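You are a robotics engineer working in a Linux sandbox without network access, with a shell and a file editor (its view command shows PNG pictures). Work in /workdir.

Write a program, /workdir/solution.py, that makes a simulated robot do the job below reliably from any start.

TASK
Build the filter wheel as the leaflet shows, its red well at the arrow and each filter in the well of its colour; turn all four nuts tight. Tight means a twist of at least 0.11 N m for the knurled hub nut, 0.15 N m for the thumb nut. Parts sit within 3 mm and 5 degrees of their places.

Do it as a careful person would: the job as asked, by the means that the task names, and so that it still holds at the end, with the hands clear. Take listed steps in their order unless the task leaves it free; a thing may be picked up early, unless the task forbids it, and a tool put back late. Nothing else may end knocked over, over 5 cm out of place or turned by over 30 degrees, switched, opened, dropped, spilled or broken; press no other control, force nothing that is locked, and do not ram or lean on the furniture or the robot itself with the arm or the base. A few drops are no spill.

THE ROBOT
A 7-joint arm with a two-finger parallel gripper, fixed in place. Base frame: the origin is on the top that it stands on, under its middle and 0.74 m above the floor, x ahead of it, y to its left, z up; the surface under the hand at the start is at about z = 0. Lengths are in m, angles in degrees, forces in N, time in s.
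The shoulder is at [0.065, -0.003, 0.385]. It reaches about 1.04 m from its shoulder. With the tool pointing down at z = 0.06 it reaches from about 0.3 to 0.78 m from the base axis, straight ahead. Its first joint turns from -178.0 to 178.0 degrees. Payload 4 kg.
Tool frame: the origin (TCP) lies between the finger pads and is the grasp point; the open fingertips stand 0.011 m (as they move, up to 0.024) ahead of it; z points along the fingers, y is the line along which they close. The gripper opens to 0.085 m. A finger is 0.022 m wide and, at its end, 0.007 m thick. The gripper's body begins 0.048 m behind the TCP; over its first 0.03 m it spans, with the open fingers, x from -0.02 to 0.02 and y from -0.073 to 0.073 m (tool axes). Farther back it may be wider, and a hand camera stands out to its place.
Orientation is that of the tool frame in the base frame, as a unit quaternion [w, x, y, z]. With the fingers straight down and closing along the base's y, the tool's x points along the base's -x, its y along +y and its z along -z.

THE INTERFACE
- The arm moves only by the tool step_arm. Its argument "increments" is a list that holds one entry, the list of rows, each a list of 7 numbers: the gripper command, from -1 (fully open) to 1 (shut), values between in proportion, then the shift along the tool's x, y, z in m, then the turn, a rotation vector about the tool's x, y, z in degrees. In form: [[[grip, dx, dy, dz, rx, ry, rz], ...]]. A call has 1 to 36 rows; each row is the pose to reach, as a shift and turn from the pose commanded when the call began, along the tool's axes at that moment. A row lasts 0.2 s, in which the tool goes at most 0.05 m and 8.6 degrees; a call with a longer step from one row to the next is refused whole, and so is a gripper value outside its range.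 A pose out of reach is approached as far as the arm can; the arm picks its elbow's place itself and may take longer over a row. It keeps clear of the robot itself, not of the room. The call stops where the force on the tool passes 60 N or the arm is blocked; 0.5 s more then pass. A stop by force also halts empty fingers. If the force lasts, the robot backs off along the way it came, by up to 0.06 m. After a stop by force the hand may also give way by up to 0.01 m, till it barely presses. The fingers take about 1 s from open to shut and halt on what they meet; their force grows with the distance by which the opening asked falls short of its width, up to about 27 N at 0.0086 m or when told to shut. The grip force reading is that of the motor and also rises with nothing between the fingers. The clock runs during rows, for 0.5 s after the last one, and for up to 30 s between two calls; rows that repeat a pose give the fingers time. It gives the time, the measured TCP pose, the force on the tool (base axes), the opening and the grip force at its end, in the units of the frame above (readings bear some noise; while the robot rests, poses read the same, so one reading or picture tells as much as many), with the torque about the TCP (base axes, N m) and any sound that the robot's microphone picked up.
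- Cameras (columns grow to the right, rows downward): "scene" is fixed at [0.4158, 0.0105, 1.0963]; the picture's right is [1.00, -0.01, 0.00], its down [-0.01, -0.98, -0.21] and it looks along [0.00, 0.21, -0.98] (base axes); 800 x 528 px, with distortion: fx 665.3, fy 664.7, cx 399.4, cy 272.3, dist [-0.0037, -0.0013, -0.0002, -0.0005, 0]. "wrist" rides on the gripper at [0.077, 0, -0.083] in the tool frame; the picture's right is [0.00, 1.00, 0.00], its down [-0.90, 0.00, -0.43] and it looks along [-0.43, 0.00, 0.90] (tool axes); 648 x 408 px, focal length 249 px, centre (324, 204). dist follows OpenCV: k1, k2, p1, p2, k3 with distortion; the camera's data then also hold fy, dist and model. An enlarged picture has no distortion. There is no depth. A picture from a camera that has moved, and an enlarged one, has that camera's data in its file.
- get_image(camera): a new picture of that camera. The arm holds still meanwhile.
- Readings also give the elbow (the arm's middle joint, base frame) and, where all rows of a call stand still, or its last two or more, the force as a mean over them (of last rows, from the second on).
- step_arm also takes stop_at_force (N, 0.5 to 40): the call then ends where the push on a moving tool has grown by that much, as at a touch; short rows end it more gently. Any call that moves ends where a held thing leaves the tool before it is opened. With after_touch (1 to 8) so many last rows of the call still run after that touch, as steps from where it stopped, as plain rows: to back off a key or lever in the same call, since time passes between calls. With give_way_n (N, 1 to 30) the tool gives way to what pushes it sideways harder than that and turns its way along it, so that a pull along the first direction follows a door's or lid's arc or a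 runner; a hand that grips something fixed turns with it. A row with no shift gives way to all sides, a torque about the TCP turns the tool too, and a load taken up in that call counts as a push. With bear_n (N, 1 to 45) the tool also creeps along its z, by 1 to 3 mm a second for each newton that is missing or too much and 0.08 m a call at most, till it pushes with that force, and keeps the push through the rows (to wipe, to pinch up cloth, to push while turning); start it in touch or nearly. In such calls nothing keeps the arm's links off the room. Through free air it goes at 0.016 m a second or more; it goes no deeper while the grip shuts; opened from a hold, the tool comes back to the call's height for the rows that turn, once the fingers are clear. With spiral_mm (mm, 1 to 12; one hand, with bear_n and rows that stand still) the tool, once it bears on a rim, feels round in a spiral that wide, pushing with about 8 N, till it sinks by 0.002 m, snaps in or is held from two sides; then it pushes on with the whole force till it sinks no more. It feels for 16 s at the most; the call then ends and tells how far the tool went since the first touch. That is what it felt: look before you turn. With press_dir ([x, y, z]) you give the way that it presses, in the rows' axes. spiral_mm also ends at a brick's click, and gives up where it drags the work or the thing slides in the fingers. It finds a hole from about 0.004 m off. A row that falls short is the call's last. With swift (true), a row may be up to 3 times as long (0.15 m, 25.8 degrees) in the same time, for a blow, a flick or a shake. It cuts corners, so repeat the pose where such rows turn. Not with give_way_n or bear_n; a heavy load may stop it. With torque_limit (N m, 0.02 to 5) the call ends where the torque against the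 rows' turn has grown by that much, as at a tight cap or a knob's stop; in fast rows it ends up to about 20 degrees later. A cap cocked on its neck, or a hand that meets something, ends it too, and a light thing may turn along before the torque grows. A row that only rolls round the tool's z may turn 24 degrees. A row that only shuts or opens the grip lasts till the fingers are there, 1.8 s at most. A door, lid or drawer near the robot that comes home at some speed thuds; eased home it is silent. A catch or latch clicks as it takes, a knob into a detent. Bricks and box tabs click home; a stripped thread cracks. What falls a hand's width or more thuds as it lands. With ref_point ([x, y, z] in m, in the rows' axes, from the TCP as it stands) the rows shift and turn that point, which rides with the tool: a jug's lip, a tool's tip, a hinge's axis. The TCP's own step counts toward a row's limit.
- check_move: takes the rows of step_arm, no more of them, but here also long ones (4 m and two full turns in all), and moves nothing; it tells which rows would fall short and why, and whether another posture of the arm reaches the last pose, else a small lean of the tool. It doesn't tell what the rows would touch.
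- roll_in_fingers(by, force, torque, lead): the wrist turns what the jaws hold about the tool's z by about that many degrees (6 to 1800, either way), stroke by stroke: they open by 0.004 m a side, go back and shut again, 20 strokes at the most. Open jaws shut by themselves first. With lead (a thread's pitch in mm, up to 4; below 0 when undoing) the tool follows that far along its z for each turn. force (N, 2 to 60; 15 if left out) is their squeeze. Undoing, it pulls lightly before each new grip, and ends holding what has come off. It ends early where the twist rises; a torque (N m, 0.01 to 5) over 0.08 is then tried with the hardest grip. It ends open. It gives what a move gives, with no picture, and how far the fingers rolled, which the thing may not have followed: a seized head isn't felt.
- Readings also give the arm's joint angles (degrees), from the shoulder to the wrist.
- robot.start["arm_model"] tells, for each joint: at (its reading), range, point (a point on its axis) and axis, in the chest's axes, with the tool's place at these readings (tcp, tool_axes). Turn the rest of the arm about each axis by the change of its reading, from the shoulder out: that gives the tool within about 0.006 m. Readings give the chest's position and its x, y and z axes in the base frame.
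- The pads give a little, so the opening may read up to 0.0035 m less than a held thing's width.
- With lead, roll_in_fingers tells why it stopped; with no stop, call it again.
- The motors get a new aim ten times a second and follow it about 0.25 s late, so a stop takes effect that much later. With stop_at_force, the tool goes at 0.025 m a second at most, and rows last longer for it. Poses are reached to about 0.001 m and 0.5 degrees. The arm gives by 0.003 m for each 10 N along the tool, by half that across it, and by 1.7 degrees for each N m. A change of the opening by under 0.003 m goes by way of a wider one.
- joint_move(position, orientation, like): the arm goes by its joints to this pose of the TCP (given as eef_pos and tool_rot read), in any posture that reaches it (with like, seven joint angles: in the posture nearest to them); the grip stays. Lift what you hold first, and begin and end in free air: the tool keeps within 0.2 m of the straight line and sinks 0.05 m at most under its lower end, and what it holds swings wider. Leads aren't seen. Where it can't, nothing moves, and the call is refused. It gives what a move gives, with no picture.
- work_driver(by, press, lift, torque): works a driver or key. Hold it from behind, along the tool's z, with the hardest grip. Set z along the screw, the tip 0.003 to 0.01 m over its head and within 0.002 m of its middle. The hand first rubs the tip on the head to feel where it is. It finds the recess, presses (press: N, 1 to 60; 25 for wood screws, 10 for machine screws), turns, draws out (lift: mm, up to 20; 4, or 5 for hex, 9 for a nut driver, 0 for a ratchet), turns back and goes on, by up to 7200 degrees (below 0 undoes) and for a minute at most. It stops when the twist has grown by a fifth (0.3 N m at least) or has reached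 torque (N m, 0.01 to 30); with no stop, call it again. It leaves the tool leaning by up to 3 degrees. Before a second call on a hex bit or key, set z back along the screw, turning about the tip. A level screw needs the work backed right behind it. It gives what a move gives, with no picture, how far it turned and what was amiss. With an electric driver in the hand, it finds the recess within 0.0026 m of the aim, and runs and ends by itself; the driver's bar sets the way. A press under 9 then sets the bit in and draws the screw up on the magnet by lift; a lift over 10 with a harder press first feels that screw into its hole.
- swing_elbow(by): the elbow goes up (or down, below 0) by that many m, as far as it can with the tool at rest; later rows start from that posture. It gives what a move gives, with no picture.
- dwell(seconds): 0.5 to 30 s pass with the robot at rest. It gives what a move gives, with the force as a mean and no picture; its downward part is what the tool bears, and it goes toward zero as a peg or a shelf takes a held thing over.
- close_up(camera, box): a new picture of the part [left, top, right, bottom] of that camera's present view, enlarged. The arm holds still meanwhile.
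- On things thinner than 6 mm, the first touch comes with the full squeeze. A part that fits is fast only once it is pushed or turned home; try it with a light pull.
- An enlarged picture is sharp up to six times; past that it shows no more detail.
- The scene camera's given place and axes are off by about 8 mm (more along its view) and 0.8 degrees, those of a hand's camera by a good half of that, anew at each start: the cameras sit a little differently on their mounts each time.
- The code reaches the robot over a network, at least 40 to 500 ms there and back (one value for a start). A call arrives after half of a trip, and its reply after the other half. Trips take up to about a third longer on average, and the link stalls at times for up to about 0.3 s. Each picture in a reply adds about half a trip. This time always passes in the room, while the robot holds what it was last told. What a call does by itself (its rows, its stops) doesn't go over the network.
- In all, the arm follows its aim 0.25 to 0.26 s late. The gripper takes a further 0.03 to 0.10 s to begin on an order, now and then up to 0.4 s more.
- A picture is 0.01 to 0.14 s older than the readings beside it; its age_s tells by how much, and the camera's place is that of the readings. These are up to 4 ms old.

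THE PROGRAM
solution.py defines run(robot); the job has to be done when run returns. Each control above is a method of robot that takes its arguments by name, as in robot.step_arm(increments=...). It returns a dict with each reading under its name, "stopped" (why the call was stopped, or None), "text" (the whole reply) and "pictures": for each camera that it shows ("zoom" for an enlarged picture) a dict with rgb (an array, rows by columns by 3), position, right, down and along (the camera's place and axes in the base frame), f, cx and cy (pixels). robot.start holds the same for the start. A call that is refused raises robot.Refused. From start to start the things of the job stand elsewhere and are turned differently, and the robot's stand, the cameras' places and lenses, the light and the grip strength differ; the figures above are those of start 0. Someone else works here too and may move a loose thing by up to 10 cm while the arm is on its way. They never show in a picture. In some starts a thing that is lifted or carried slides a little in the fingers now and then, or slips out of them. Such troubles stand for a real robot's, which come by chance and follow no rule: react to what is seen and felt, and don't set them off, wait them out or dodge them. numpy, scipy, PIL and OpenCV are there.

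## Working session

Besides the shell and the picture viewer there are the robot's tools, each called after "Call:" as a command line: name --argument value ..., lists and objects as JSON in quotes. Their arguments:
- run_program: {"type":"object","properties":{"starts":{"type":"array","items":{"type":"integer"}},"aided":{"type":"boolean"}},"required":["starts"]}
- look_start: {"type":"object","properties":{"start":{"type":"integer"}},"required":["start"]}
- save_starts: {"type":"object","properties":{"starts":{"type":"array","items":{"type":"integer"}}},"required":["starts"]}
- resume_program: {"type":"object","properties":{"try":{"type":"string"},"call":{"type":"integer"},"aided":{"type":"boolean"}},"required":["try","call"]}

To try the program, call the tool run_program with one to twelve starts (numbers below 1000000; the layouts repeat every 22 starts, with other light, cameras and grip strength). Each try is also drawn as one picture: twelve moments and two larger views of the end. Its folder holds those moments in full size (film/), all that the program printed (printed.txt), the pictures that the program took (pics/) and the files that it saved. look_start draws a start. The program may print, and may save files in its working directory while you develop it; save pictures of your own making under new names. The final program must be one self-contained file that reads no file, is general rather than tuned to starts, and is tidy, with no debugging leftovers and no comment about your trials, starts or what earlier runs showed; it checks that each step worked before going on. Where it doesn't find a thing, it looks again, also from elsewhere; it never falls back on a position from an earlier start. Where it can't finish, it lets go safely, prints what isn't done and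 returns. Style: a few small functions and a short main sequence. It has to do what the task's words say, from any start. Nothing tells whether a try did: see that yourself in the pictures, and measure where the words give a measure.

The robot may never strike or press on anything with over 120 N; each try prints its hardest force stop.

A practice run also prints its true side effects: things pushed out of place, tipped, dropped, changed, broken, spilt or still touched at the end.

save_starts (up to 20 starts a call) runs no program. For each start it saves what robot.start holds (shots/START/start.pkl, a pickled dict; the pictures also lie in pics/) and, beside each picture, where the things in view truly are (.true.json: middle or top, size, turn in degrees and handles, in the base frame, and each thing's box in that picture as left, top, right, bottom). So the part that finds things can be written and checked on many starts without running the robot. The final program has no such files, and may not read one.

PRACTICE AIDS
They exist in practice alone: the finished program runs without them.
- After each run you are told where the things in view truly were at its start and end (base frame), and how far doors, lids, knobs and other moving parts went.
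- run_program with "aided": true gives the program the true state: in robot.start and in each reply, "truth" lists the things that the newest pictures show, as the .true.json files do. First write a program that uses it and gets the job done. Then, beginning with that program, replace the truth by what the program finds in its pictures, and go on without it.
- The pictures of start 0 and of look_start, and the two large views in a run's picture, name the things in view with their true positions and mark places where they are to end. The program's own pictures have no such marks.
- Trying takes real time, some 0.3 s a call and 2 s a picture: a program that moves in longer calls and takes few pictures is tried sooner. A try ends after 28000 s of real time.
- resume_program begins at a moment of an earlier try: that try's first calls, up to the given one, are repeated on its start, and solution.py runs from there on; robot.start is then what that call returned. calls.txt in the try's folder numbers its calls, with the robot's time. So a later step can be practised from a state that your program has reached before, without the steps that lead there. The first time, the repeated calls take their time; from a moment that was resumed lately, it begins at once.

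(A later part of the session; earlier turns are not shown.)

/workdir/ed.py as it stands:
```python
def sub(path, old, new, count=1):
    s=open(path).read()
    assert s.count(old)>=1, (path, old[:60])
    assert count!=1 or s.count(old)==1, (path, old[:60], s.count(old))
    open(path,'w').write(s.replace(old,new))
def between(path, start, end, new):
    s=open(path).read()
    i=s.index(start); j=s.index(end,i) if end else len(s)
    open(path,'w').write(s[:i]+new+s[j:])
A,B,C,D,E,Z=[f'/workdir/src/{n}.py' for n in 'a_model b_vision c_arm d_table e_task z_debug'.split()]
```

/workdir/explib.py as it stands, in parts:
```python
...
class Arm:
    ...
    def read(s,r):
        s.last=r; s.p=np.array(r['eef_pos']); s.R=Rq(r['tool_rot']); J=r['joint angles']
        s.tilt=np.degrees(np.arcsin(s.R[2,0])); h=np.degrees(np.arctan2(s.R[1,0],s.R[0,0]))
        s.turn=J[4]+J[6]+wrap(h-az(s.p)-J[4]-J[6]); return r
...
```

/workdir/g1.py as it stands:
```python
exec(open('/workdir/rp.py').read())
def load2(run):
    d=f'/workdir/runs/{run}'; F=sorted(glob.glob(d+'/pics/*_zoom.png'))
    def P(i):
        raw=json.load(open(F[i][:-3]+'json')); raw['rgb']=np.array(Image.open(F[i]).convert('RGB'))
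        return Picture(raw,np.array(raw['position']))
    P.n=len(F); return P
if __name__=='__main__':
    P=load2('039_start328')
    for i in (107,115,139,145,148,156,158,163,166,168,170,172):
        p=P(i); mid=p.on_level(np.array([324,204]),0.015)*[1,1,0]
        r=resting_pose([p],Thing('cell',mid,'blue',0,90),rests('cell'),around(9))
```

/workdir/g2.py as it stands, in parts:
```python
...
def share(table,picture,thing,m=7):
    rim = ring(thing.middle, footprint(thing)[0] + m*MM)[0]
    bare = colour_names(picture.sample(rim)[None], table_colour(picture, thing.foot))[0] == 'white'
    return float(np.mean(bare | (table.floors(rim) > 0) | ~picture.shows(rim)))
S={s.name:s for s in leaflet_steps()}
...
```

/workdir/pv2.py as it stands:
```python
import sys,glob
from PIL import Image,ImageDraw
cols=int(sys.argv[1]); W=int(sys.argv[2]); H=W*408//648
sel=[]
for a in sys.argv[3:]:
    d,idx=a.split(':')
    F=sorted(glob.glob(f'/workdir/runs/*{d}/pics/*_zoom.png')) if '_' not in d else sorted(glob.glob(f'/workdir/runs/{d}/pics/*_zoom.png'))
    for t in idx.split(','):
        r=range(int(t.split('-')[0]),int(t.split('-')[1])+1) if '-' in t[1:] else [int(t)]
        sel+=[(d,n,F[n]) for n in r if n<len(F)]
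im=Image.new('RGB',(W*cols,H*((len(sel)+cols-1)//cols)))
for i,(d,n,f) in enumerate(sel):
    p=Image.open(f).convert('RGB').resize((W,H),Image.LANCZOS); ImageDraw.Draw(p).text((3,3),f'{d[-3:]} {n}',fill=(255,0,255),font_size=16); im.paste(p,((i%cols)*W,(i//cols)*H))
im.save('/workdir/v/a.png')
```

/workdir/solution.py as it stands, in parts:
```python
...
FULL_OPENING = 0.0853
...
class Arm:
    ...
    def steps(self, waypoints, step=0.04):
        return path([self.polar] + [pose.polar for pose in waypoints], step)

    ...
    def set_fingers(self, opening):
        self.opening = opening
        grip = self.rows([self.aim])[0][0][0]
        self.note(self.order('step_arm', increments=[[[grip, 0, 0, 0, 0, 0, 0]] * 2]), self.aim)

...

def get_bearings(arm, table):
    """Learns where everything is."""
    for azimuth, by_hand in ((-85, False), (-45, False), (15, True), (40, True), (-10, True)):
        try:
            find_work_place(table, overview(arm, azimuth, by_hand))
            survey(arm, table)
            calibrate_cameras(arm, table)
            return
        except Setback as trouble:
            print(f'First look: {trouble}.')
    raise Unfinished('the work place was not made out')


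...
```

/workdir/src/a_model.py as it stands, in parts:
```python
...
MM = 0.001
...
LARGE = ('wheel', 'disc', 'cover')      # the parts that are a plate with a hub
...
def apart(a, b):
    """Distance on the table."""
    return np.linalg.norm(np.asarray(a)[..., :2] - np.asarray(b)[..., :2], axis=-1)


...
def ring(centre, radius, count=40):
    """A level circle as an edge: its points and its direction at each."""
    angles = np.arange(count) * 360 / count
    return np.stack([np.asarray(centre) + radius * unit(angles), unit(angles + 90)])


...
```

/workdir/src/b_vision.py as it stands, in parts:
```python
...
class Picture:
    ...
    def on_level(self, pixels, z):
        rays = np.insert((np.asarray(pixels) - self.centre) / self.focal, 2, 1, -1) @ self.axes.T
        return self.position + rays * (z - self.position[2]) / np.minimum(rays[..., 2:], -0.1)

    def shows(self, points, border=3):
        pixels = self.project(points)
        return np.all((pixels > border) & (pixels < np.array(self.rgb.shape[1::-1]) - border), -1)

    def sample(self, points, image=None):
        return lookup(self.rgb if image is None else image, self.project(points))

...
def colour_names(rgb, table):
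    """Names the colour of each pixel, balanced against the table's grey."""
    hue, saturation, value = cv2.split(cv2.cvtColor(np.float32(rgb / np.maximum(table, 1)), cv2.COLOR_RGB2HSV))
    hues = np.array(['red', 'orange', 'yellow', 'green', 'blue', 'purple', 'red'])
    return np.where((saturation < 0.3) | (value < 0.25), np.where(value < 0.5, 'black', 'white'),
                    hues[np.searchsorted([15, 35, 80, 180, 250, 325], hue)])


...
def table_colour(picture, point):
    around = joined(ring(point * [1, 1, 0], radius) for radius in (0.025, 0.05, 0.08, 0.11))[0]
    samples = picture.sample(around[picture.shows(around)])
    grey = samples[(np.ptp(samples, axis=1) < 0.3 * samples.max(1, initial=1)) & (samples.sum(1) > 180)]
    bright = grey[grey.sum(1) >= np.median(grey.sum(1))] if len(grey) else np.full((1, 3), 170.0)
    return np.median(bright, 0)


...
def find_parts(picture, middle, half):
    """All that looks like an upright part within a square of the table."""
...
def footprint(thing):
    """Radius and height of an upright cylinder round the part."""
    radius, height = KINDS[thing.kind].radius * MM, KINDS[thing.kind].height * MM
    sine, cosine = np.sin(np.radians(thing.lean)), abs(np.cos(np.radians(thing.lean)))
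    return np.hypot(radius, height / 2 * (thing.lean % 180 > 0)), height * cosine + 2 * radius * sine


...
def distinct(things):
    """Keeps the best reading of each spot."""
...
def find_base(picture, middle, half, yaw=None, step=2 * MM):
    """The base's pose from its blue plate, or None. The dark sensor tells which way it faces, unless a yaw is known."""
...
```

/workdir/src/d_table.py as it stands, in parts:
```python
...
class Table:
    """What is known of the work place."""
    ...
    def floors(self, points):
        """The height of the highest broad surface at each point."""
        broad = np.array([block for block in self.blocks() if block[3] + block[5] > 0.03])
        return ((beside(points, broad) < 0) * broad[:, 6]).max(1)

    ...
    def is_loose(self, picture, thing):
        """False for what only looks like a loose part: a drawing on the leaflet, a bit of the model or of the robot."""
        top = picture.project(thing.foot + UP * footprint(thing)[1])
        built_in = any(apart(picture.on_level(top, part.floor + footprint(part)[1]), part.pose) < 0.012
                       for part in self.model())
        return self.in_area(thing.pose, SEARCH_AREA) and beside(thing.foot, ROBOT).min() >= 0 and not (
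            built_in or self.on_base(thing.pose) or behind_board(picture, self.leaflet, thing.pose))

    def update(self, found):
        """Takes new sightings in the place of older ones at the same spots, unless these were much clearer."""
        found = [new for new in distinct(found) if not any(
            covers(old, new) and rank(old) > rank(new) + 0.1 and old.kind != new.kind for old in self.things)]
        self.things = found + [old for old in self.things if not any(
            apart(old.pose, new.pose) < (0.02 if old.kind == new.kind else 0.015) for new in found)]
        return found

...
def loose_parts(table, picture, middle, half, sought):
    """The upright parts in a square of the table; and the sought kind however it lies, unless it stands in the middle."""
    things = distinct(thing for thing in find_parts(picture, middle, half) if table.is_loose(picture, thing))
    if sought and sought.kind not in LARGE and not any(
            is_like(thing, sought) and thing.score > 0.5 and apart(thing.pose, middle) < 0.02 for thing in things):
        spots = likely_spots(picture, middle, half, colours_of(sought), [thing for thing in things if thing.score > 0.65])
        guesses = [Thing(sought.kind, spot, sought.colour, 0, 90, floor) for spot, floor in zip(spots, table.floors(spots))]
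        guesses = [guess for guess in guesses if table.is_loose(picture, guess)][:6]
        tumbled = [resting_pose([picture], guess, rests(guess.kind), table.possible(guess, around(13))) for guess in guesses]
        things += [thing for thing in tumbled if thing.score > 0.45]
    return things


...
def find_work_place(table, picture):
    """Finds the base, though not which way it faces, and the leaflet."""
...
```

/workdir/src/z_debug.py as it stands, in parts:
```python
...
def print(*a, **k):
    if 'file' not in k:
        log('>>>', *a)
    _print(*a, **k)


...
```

```bash
cd /workdir && python3 - <<'EOF'
from ed import *
sub(D, '''    def update(self, found):''', '''    def surrounds(self, picture, thing):
        """Whether the table shows round a sighting, as it doesn't round one of its own edges or of the floor beyond."""
        rim = ring(thing.middle, footprint(thing)[0] + 7 * MM)[0]
        bare = colour_names(picture.sample(rim[None]), table_colour(picture, thing.foot))[0] == 'white'
        return np.mean((bare | (self.floors(rim) > 0) | ~picture.shows(rim))) > 0.71

    def update(self, found):''')
sub(D, "np.mean((bare | (self.floors(rim) > 0) | ~picture.shows(rim)))", "np.mean(bare | (self.floors(rim) > 0) | ~picture.shows(rim))")
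sub(D, "things += [thing for thing in tumbled if thing.score > 0.45]", "things += [thing for thing in tumbled if thing.score > 0.45 and table.surrounds(picture, thing)]")
EOF
ls runs/*/*.pkl 2>/dev/null | sed 's/_start.*//' | uniq -c; cat > g4.py <<'EOF'
exec(open('/workdir/g2.py').read().split("P=load2")[0])
Table.surrounds=lambda *a: True
def job(a):
    run,names=a
    cv2.setNumThreads(1)
    P=load2(run); table=Table(); find_work_place(table,P(0)); out=[]
    b=find_base(P(10),table.base,0.3)
    if b is not None: table.base=b
    for i in range(15,P.n-1):
        p=P(i)
        if p.position[2]>0.8 or not 400<p.focal<450: continue
        mid=p.on_level(np.array([324,260]),0.01)*[1,1,0]
        up=[t for t in distinct(find_parts(p,mid,0.16)) if table.is_loose(p,t) and t.score>0.5 and t.kind not in LARGE]
        out+=[('up',t.kind,round(share(table,p,t),2),run[-3:],i) for t in up]
        if any(apart(t.pose,mid)<0.02 and t.score>0.7 for t in up): continue
        for n in names:
            try: things=distinct(loose_parts(table,p,mid,0.2,S[n]))
            except Setback: continue
            out+=[('lying',n,round(share(table,p,t),2),run[-3:],i,round(float(t.score),2),t.lean) for t in things if t.lean]
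    return out
if __name__=='__main__':
    J={325:['yellow cell','blue cell'],326:['hub nut'],327:['bush'],330:['thumb nut'],331:['bush','purple cell'],333:['thumb nut']}
    with Pool() as pool:
        R=sum(pool.map(job,[(f'039_start{n}',J.get(n,[])) for n in range(324,336) if n!=328],1),[])
    U=sorted((r for r in R if r[0]=='up'),key=lambda r:r[2]); print(len(U),U[:25])
    for r in R:
        if r[0]!='up': print(r)
EOF
time python3 g4.py
```

```text
      1 runs/006
      1 runs/007
      4 runs/008
     12 runs/009
347 [('up', 'thumb nut', 0.0, '331', 22), ('up', 'thumb nut', 0.17, '327', 21), ('up', 'spacer', 0.7, '331', 31), ('up', 'spacer', 0.7, '333', 22), ('up', 'spacer', 0.78, '326', 22), ('up', 'spacer', 0.8, '326', 96), ('up', 'spacer', 0.8, '335', 98), ('up', 'spacer', 0.82, '327', 21), ('up', 'spacer', 0.82, '331', 38), ('up', 'spacer', 0.82, '331', 81), ('up', 'spacer', 0.85, '327', 21), ('up', 'spacer', 0.85, '327', 103), ('up', 'spacer', 0.85, '329', 96), ('up', 'spacer', 0.85, '329', 103), ('up', 'spacer', 0.85, '331', 15), ('up', 'cell', 0.85, '331', 20), ('up', 'spacer', 0.85, '331', 24), ('up', 'spacer', 0.85, '331', 45), ('up', 'thumb nut', 0.85, '333', 42), ('up', 'thumb nut', 0.85, '333', 128), ('up', 'spacer', 0.85, '334', 83), ('up', 'thumb nut', 0.85, '334', 111), ('up', 'spacer', 0.88, '324', 78), ('up', 'spacer', 0.88, '325', 15), ('up', 'thumb nut', 0.88, '325', 99)]
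('lying', 'yellow cell', 1.0, '325', 47, 0.58, 90)
('lying', 'yellow cell', 0.85, '325', 163, 0.54, 90)
('lying', 'hub nut', 0.93, '326', 108, 1.06, 90)
('lying', 'hub nut', 1.0, '326', 109, 1.09, 90)
('lying', 'hub nut', 1.0, '326', 113, 1.1, 90)
('lying', 'thumb nut', 1.0, '330', 134, 0.84, 90)
('lying', 'thumb nut', 1.0, '330', 135, 0.84, 90)
('lying', 'thumb nut', 1.0, '330', 137, 0.93, 90)
('lying', 'bush', 1.0, '331', 19, 0.98, 90)
('lying', 'bush', 1.0, '331', 20, 1.0, 90)
('lying', 'bush', 1.0, '331', 22, 1.05, 90)
('lying', 'bush', 0.88, '331', 143, 0.6, 90)
('lying', 'thumb nut', 1.0, '333', 148, 0.65, 180)
('lying', 'thumb nut', 1.0, '333', 157, 0.83, 90)
real	1m21.688s
user	2m36.970s
sys	0m1.146s
```

```bash
cd /workdir && python3 - <<'EOF'
import glob,re,numpy as np
num=lambda s:[float(x) for x in re.findall(r'-?\d+\.?\d*(?:e-?\d+)?',s)]
rows=[]
for f in sorted(glob.glob('runs/0[123]*/log.txt')):
    L=open(f).read().split('\n')
    for i,l in enumerate(L):
        if '>>>' in l and 'left the tool' in l:
            try:
                pos=num(l[l.rindex('['):l.rindex(']')]); row=int(re.search(r'row (\d+)',l).group(1))
                pk=[x for x in L[:i] if '] located' in x][-1]; p0=num(re.findall(r'\[([^\]]*)\]',pk)[2])
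                n=next((x for x in L[i:] if '] located' in x),None)
                if n is None: print('lost?',f,l[:60]); continue
                p=num(re.findall(r'\[([^\]]*)\]',n)[2]); lean=re.search(r'lean (\S+)',n)
                rows.append((f[5:18],l.split('>>> ')[1].split(':')[0],row,round(pos[2],3),round(np.hypot(p0[0]/1e3-pos[0],p0[1]/1e3-pos[1]),3),round(np.hypot(p[0]/1e3-pos[0],p[1]/1e3-pos[1]),3),lean and lean.group(1)))
            except Exception as e: pass
print('run, part, row, z, carried, found-from-hand, lean')
for r in sorted(set(rows),key=lambda r:r[4]): print(r)
EOF
```

```text
lost? runs/021_start228/log.txt [71/28] >>> bush: a move ended short (stopped in row 1: the 
lost? runs/021_start229/log.txt [73/29] >>> bush: a move ended short (stopped in row 1: the 
lost? runs/022_start234/log.txt [782/241] >>> The hand could not be parked: stopped in row 1
lost? runs/023_start237/log.txt [542/172] >>> spacer: a move ended short (stopped in row 8: 
lost? runs/029_start247/log.txt [851/267] >>> thumb nut: a move ended short (stopped in row 
run, part, row, z, carried, found-from-hand, lean
('023_start237/', 'disc', 1, 0.09, np.float64(0.0), np.float64(0.004), '0')
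('023_start237/', 'disc', 1, 0.087, np.float64(0.001), np.float64(0.005), '0')
('021_start221/', 'purple cell', 1, 0.092, np.float64(0.001), np.float64(0.053), '0')
('016_start102/', 'thumb nut', 1, 0.087, np.float64(0.001), np.float64(0.483), None)
('029_start248/', 'thumb nut', 1, 0.09, np.float64(0.001), np.float64(0.003), '0')
('021_start221/', 'spacer', 3, 0.086, np.float64(0.001), np.float64(0.044), '0')
('037_start314/', 'thumb nut', 1, 0.088, np.float64(0.001), np.float64(0.002), '0')
('037_start314/', 'cover', 3, 0.09, np.float64(0.001), np.float64(0.009), '0')
('025_start309/', 'thumb nut', 1, 0.089, np.float64(0.001), np.float64(0.022), '90')
('016_start109/', 'thumb nut', 1, 0.089, np.float64(0.001), np.float64(0.219), None)
('016_start103/', 'wheel', 1, 0.095, np.float64(0.001), np.float64(0.002), None)
('029_start245/', 'wheel', 1, 0.096, np.float64(0.001), np.float64(0.004), '0')
('037_start312/', 'cover', 1, 0.089, np.float64(0.002), np.float64(0.002), '0')
('016_start102/', 'thumb nut', 1, 0.089, np.float64(0.002), np.float64(0.471), None)
('016_start108/', 'thumb nut', 1, 0.091, np.float64(0.002), np.float64(0.048), None)
('016_start102/', 'green cell', 1, 0.09, np.float64(0.002), np.float64(0.01), None)
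('016_start102/', 'thumb nut', 1, 0.087, np.float64(0.002), np.float64(0.31), None)
('017_start202/', 'thumb nut', 1, 0.088, np.float64(0.003), np.float64(0.096), '0')
('022_start232/', 'spacer', 1, 0.107, np.float64(0.003), np.float64(0.303), '0')
('029_start246/', 'thumb nut', 2, 0.091, np.float64(0.003), np.float64(0.155), '0')
('016_start105/', 'thumb nut', 1, 0.089, np.float64(0.003), np.float64(0.078), None)
('029_start245/', 'thumb nut', 1, 0.09, np.float64(0.004), np.float64(0.016), '0')
('029_start247/', 'red cell', 2, 0.093, np.float64(0.004), np.float64(0.01), '0')
('016_start105/', 'thumb nut', 1, 0.088, np.float64(0.004), np.float64(0.141), None)
('016_start107/', 'thumb nut', 1, 0.091, np.float64(0.005), np.float64(0.04), None)
('037_start318/', 'wheel', 1, 0.098, np.float64(0.009), np.float64(0.001), '0')
('023_start237/', 'disc', 5, 0.158, np.float64(0.01), np.float64(0.005), '0')
('037_start318/', 'thumb nut', 2, 0.091, np.float64(0.011), np.float64(0.185), '0')
('037_start318/', 'wheel', 1, 0.097, np.float64(0.012), np.float64(0.009), '0')
('016_start105/', 'thumb nut', 2, 0.09, np.float64(0.017), np.float64(0.173), None)
('016_start103/', 'white cell', 2, 0.095, np.float64(0.023), np.float64(0.034), None)
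('029_start247/', 'purple cell', 1, 0.049, np.float64(0.024), np.float64(0.006), '0')
('029_start247/', 'thumb nut', 3, 0.129, np.float64(0.036), np.float64(0.027), '180')
('017_start208/', 'white cell', 7, 0.077, np.float64(0.037), np.float64(0.003), '90')
('029_start246/', 'thumb nut', 1, 0.14, np.float64(0.045), np.float64(0.078), '90')
('016_start109/', 'red cell', 8, 0.152, np.float64(0.077), np.float64(0.075), None)
('025_start300/', 'blue cell', 7, 0.128, np.float64(0.099), np.float64(0.11), '0')
('037_start312/', 'wheel', 7, 0.151, np.float64(0.102), np.float64(0.106), '0')
('016_start109/', 'bush', 6, 0.044, np.float64(0.141), np.float64(0.089), None)
('029_start250/', 'thumb nut', 22, 0.076, np.float64(0.161), np.float64(0.068), '0')
('023_start236/', 'disc', 18, 0.045, np.float64(0.166), np.float64(0.173), '28')
('029_start246/', 'disc', 8, 0.12, np.float64(0.169), np.float64(0.092), '0')
('022_start232/', 'blue cell', 9, 0.14, np.float64(0.175), np.float64(0.096), '0')
('029_start244/', 'blue cell', 8, 0.131, np.float64(0.176), np.float64(0.108), '0')
('016_start114/', 'thumb nut', 1, 0.046, np.float64(0.179), np.float64(0.076), None)
('025_start308/', 'thumb nut', 7, 0.152, np.float64(0.193), np.float64(0.499), '0')
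('017_start208/', 'thumb nut', 1, 0.049, np.float64(0.23), np.float64(0.023), '0')
('037_start314/', 'disc', 10, 0.126, np.float64(0.243), np.float64(0.103), '0')
('037_start320/', 'spacer', 14, 0.129, np.float64(0.243), np.float64(0.09), '0')
('029_start247/', 'white cell', 9, 0.143, np.float64(0.247), np.float64(0.14), '0')
('029_start247/', 'thumb nut', 9, 0.145, np.float64(0.252), np.float64(0.217), '0')
('024_start242/', 'thumb nut', 9, 0.046, np.float64(0.265), np.float64(0.033), '0')
('016_start108/', 'blue cell', 2, 0.042, np.float64(0.269), np.float64(0.001), None)
('037_start317/', 'spacer', 13, 0.148, np.float64(0.376), np.float64(0.338), '0')
('029_start248/', 'disc', 15, 0.152, np.float64(0.415), np.float64(0.039), '0')
```

```bash
cd /workdir && python3 final.py && python3 -c "import solution" && diff old/solution_run039.py solution.py; md5sum solution.py
```

```text
long find_leaflet 28
long pick 30
1830 lines; over 125: [] 125
1112a1113,1118
>     def surrounds(self, picture, thing):
>         """Whether the table shows round a sighting, as it doesn't round one of its own edges or of the floor beyond."""
>         rim = ring(thing.middle, footprint(thing)[0] + 7 * MM)[0]
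>         bare = colour_names(picture.sample(rim[None]), table_colour(picture, thing.foot))[0] == 'white'
>         return np.mean(bare | (self.floors(rim) > 0) | ~picture.shows(rim)) > 0.71
> 
1213c1219
<         things += [thing for thing in tumbled if thing.score > 0.45]
---
>         things += [thing for thing in tumbled if thing.score > 0.45 and table.surrounds(picture, thing)]
b81395ceec5c5bebf398c182e7d3093f  solution.py
```

Call:
run_program --starts '[328]' --aided true

```text
start 328: the program ran to its end; ended at 1468 s after 482 calls; force stops 0; side effects: none; picture: runs/041_start328/film.png
truly, at the start (base frame, m): wheel base middle [0.45, 0.291, 0.035], turned 0.0 degrees; bronze bush middle [0.653, 0.161, 0.006], turned 94.0 degrees; filter wheel middle [0.239, 0.348, 0.009], turned -152.0 degrees; filter cell middle [0.523, 0.122, 0.008], turned -86.0 degrees; filter cell middle [0.457, 0.423, 0.008], turned 172.0 degrees; filter cell middle [0.433, 0.137, 0.008], turned 102.0 degrees; filter cell middle [0.93, 0.38, 0.008], turned 100.0 degrees; filter cell middle [0.633, 0.226, 0.008], turned 124.0 degrees; filter cell middle [0.51, 0.448, 0.008], turned -14.0 degrees; clamp disc middle [0.066, 0.397, 0.007], turned 84.0 degrees; spacer sleeve middle [-0.033, 0.309, 0.019], turned 133.0 degrees; spacer sleeve middle [0.323, 0.469, 0.019], turned 128.0 degrees; spacer sleeve middle [0.245, 0.163, 0.019], turned 59.0 degrees; wheel cover middle [0.655, 0.406, 0.009], turned 3.0 degrees; knurled hub nut middle [0.391, 0.437, 0.006], turned 118.0 degrees; thumb nut middle [0.791, 0.378, 0.007], turned -7.0 degrees
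truly, at the end (base frame, m): wheel base middle [0.45, 0.29, 0.035], turned 0.0 degrees; filter wheel middle [0.45, 0.289, 0.037], turned -1.0 degrees; filter cell middle [0.449, 0.245, 0.039], turned -12.0 degrees; filter cell middle [0.487, 0.266, 0.039], turned 84.0 degrees; filter cell middle [0.488, 0.31, 0.039], turned 110.0 degrees; filter cell middle [0.451, 0.332, 0.039], turned 165.0 degrees; filter cell middle [0.412, 0.312, 0.039], turned 71.0 degrees; filter cell middle [0.411, 0.267, 0.039], turned -30.0 degrees; clamp disc middle [0.45, 0.288, 0.053], turned 31.0 degrees; spacer sleeve middle [0.45, 0.367, 0.034], turned 96.0 degrees; spacer sleeve middle [0.525, 0.234, 0.034], turned -12.0 degrees; spacer sleeve middle [0.375, 0.233, 0.034], turned 58.0 degrees; wheel cover middle [0.449, 0.3, 0.062], turned 0.0 degrees; knurled hub nut middle [0.45, 0.289, 0.066], turned 105.0 degrees; thumb nut middle [0.525, 0.234, 0.064], turned -38.0 degrees; thumb nut middle [0.375, 0.234, 0.064], turned -91.0 degrees
The filter wheel is built.
```

```bash
cd /workdir && cp solution.py old/solution_final1.py && python3 - <<'EOF'
s=open('solution.py').read()
s=s.replace("""        get_bearings(arm, table)
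        while steps:""","""        arm.set_fingers(FULL_OPENING)
        get_bearings(arm, table)
        table.fitted, steps = steps[:7], steps[7:]
        while steps:""")
open('solution.py','w').write(s)
EOF
```

```text
(no output)
```

Call:
resume_program --try "039_start328" --call 204 --aided true

```text
start 328: the program ran to its end; ended at 1617 s after 382 calls; force stops 0; side effects: none; picture: runs/042_start328/film.png
truly, at the start (base frame, m): wheel base middle [0.45, 0.291, 0.035], turned 0.0 degrees; bronze bush middle [0.653, 0.161, 0.006], turned 94.0 degrees; filter wheel middle [0.239, 0.348, 0.009], turned -152.0 degrees; filter cell middle [0.523, 0.122, 0.008], turned -86.0 degrees; filter cell middle [0.457, 0.423, 0.008], turned 172.0 degrees; filter cell middle [0.433, 0.137, 0.008], turned 102.0 degrees; filter cell middle [0.93, 0.38, 0.008], turned 100.0 degrees; filter cell middle [0.633, 0.226, 0.008], turned 124.0 degrees; filter cell middle [0.51, 0.448, 0.008], turned -14.0 degrees; clamp disc middle [0.066, 0.397, 0.007], turned 84.0 degrees; spacer sleeve middle [-0.033, 0.309, 0.019], turned 133.0 degrees; spacer sleeve middle [0.323, 0.469, 0.019], turned 128.0 degrees; spacer sleeve middle [0.245, 0.163, 0.019], turned 59.0 degrees; wheel cover middle [0.655, 0.406, 0.009], turned 3.0 degrees; knurled hub nut middle [0.391, 0.437, 0.006], turned 118.0 degrees; thumb nut middle [0.791, 0.378, 0.007], turned -7.0 degrees
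truly, at the end (base frame, m): wheel base middle [0.451, 0.291, 0.035], turned 0.0 degrees; filter wheel middle [0.451, 0.29, 0.037], turned 0.0 degrees; filter cell middle [0.451, 0.245, 0.039], turned -12.0 degrees; filter cell middle [0.489, 0.268, 0.039], turned 85.0 degrees; filter cell middle [0.489, 0.311, 0.039], turned 112.0 degrees; filter cell middle [0.451, 0.334, 0.039], turned -155.0 degrees; filter cell middle [0.413, 0.312, 0.039], turned 71.0 degrees; filter cell middle [0.413, 0.267, 0.039], turned -30.0 degrees; clamp disc middle [0.451, 0.289, 0.053], turned 31.0 degrees; spacer sleeve middle [0.451, 0.368, 0.034], turned 112.0 degrees; spacer sleeve middle [0.526, 0.235, 0.034], turned -15.0 degrees; spacer sleeve middle [0.376, 0.235, 0.034], turned 57.0 degrees; wheel cover middle [0.451, 0.3, 0.062], turned 0.0 degrees; knurled hub nut middle [0.451, 0.29, 0.066], turned 104.0 degrees; thumb nut middle [0.376, 0.235, 0.064], turned -33.0 degrees; thumb nut middle [0.451, 0.368, 0.064], turned 73.0 degrees
blue cell: it slid in the fingers.
thumb nut: it is no longer where it was seen.
The filter wheel is built.
```

```bash
cd /workdir && python3 final.py && md5sum solution.py
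```

```text
long find_leaflet 28
long pick 30
1830 lines; over 125: [] 125
b81395ceec5c5bebf398c182e7d3093f  solution.py
```

```bash
cd /workdir && ls runs/042_start328/pics/*_zoom.png | wc -l && python3 pv2.py 6 270 042_start328:0-41
```

```text
108
```

View /workdir/v/a.png

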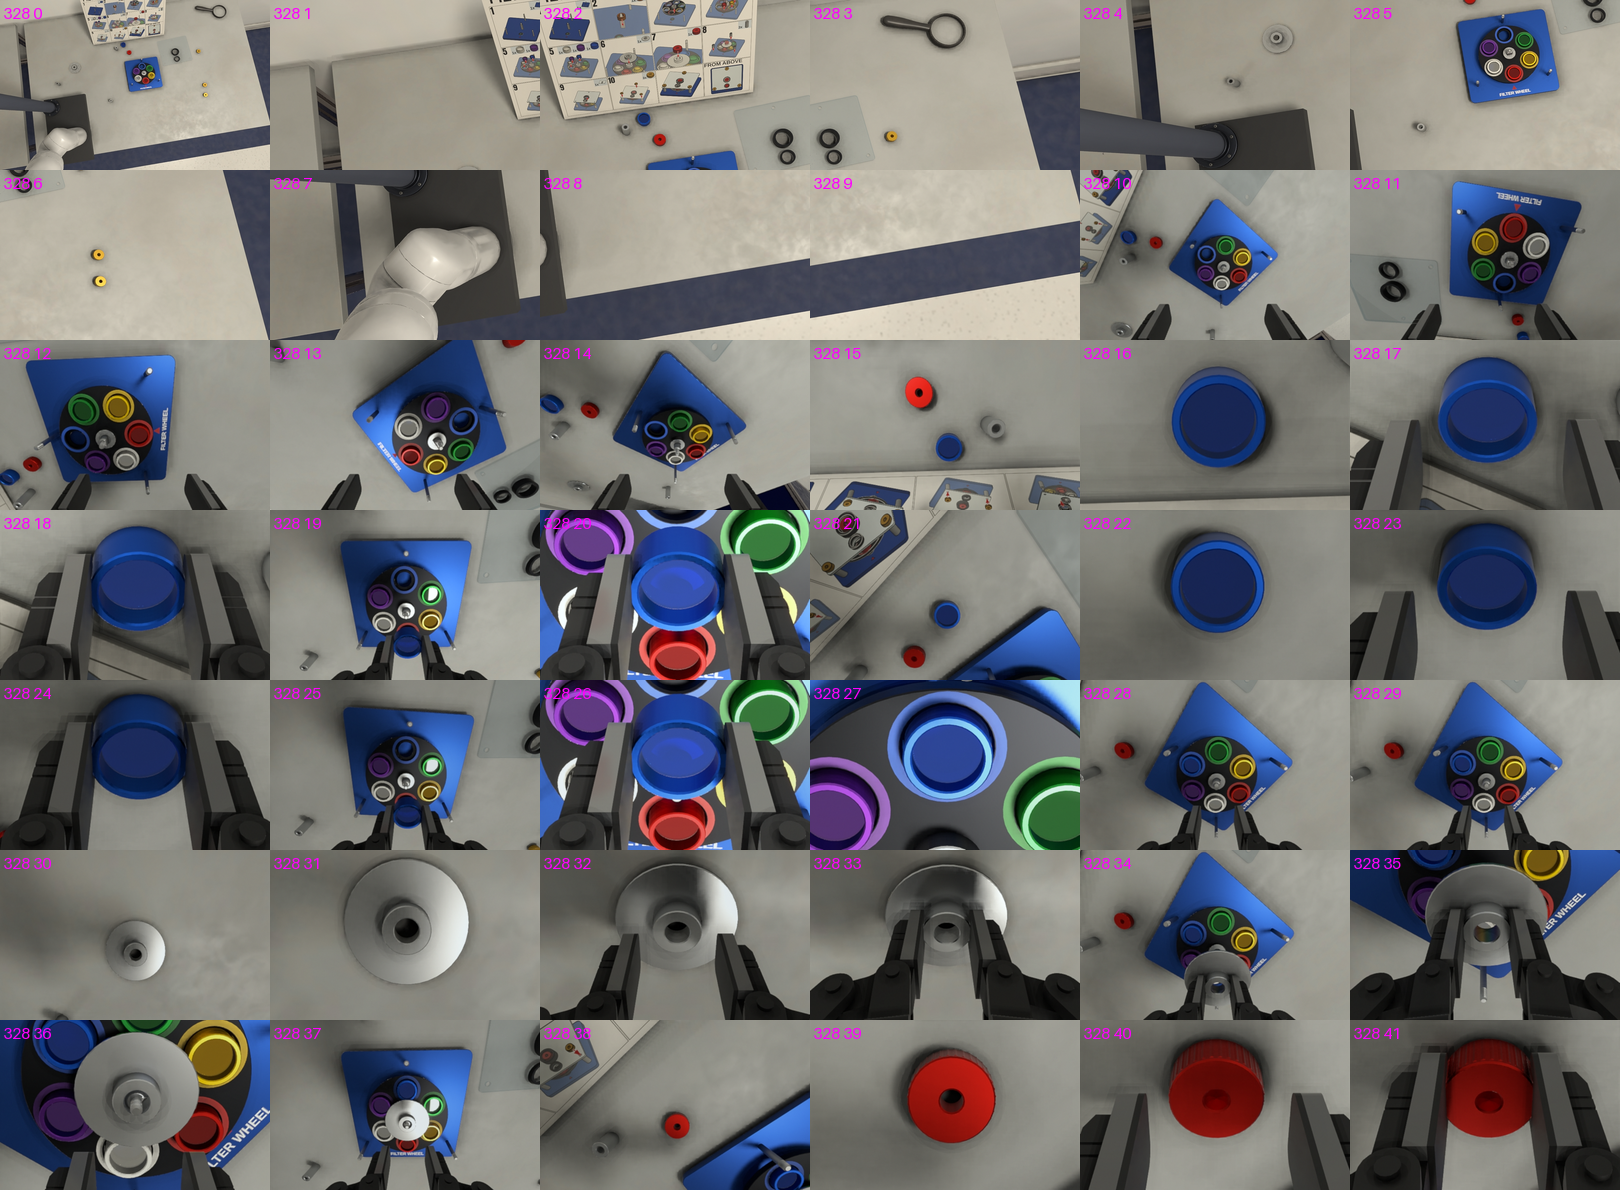

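```bash
cd /workdir && sed -i "s/^    jobs=.*/    jobs=[('blue cell',i) for i in range(82,173)]/" g2.py && echo "false blue sightings before: $(grep -c blue g2.txt); now:" && python3 g2.py; md5sum solution.py
```

```text
false blue sightings before: 54; now:
('blue cell', 100, [0.54, 0.536], 90, 0.54, 1.0, 1.0)
b81395ceec5c5bebf398c182e7d3093f  solution.py
```

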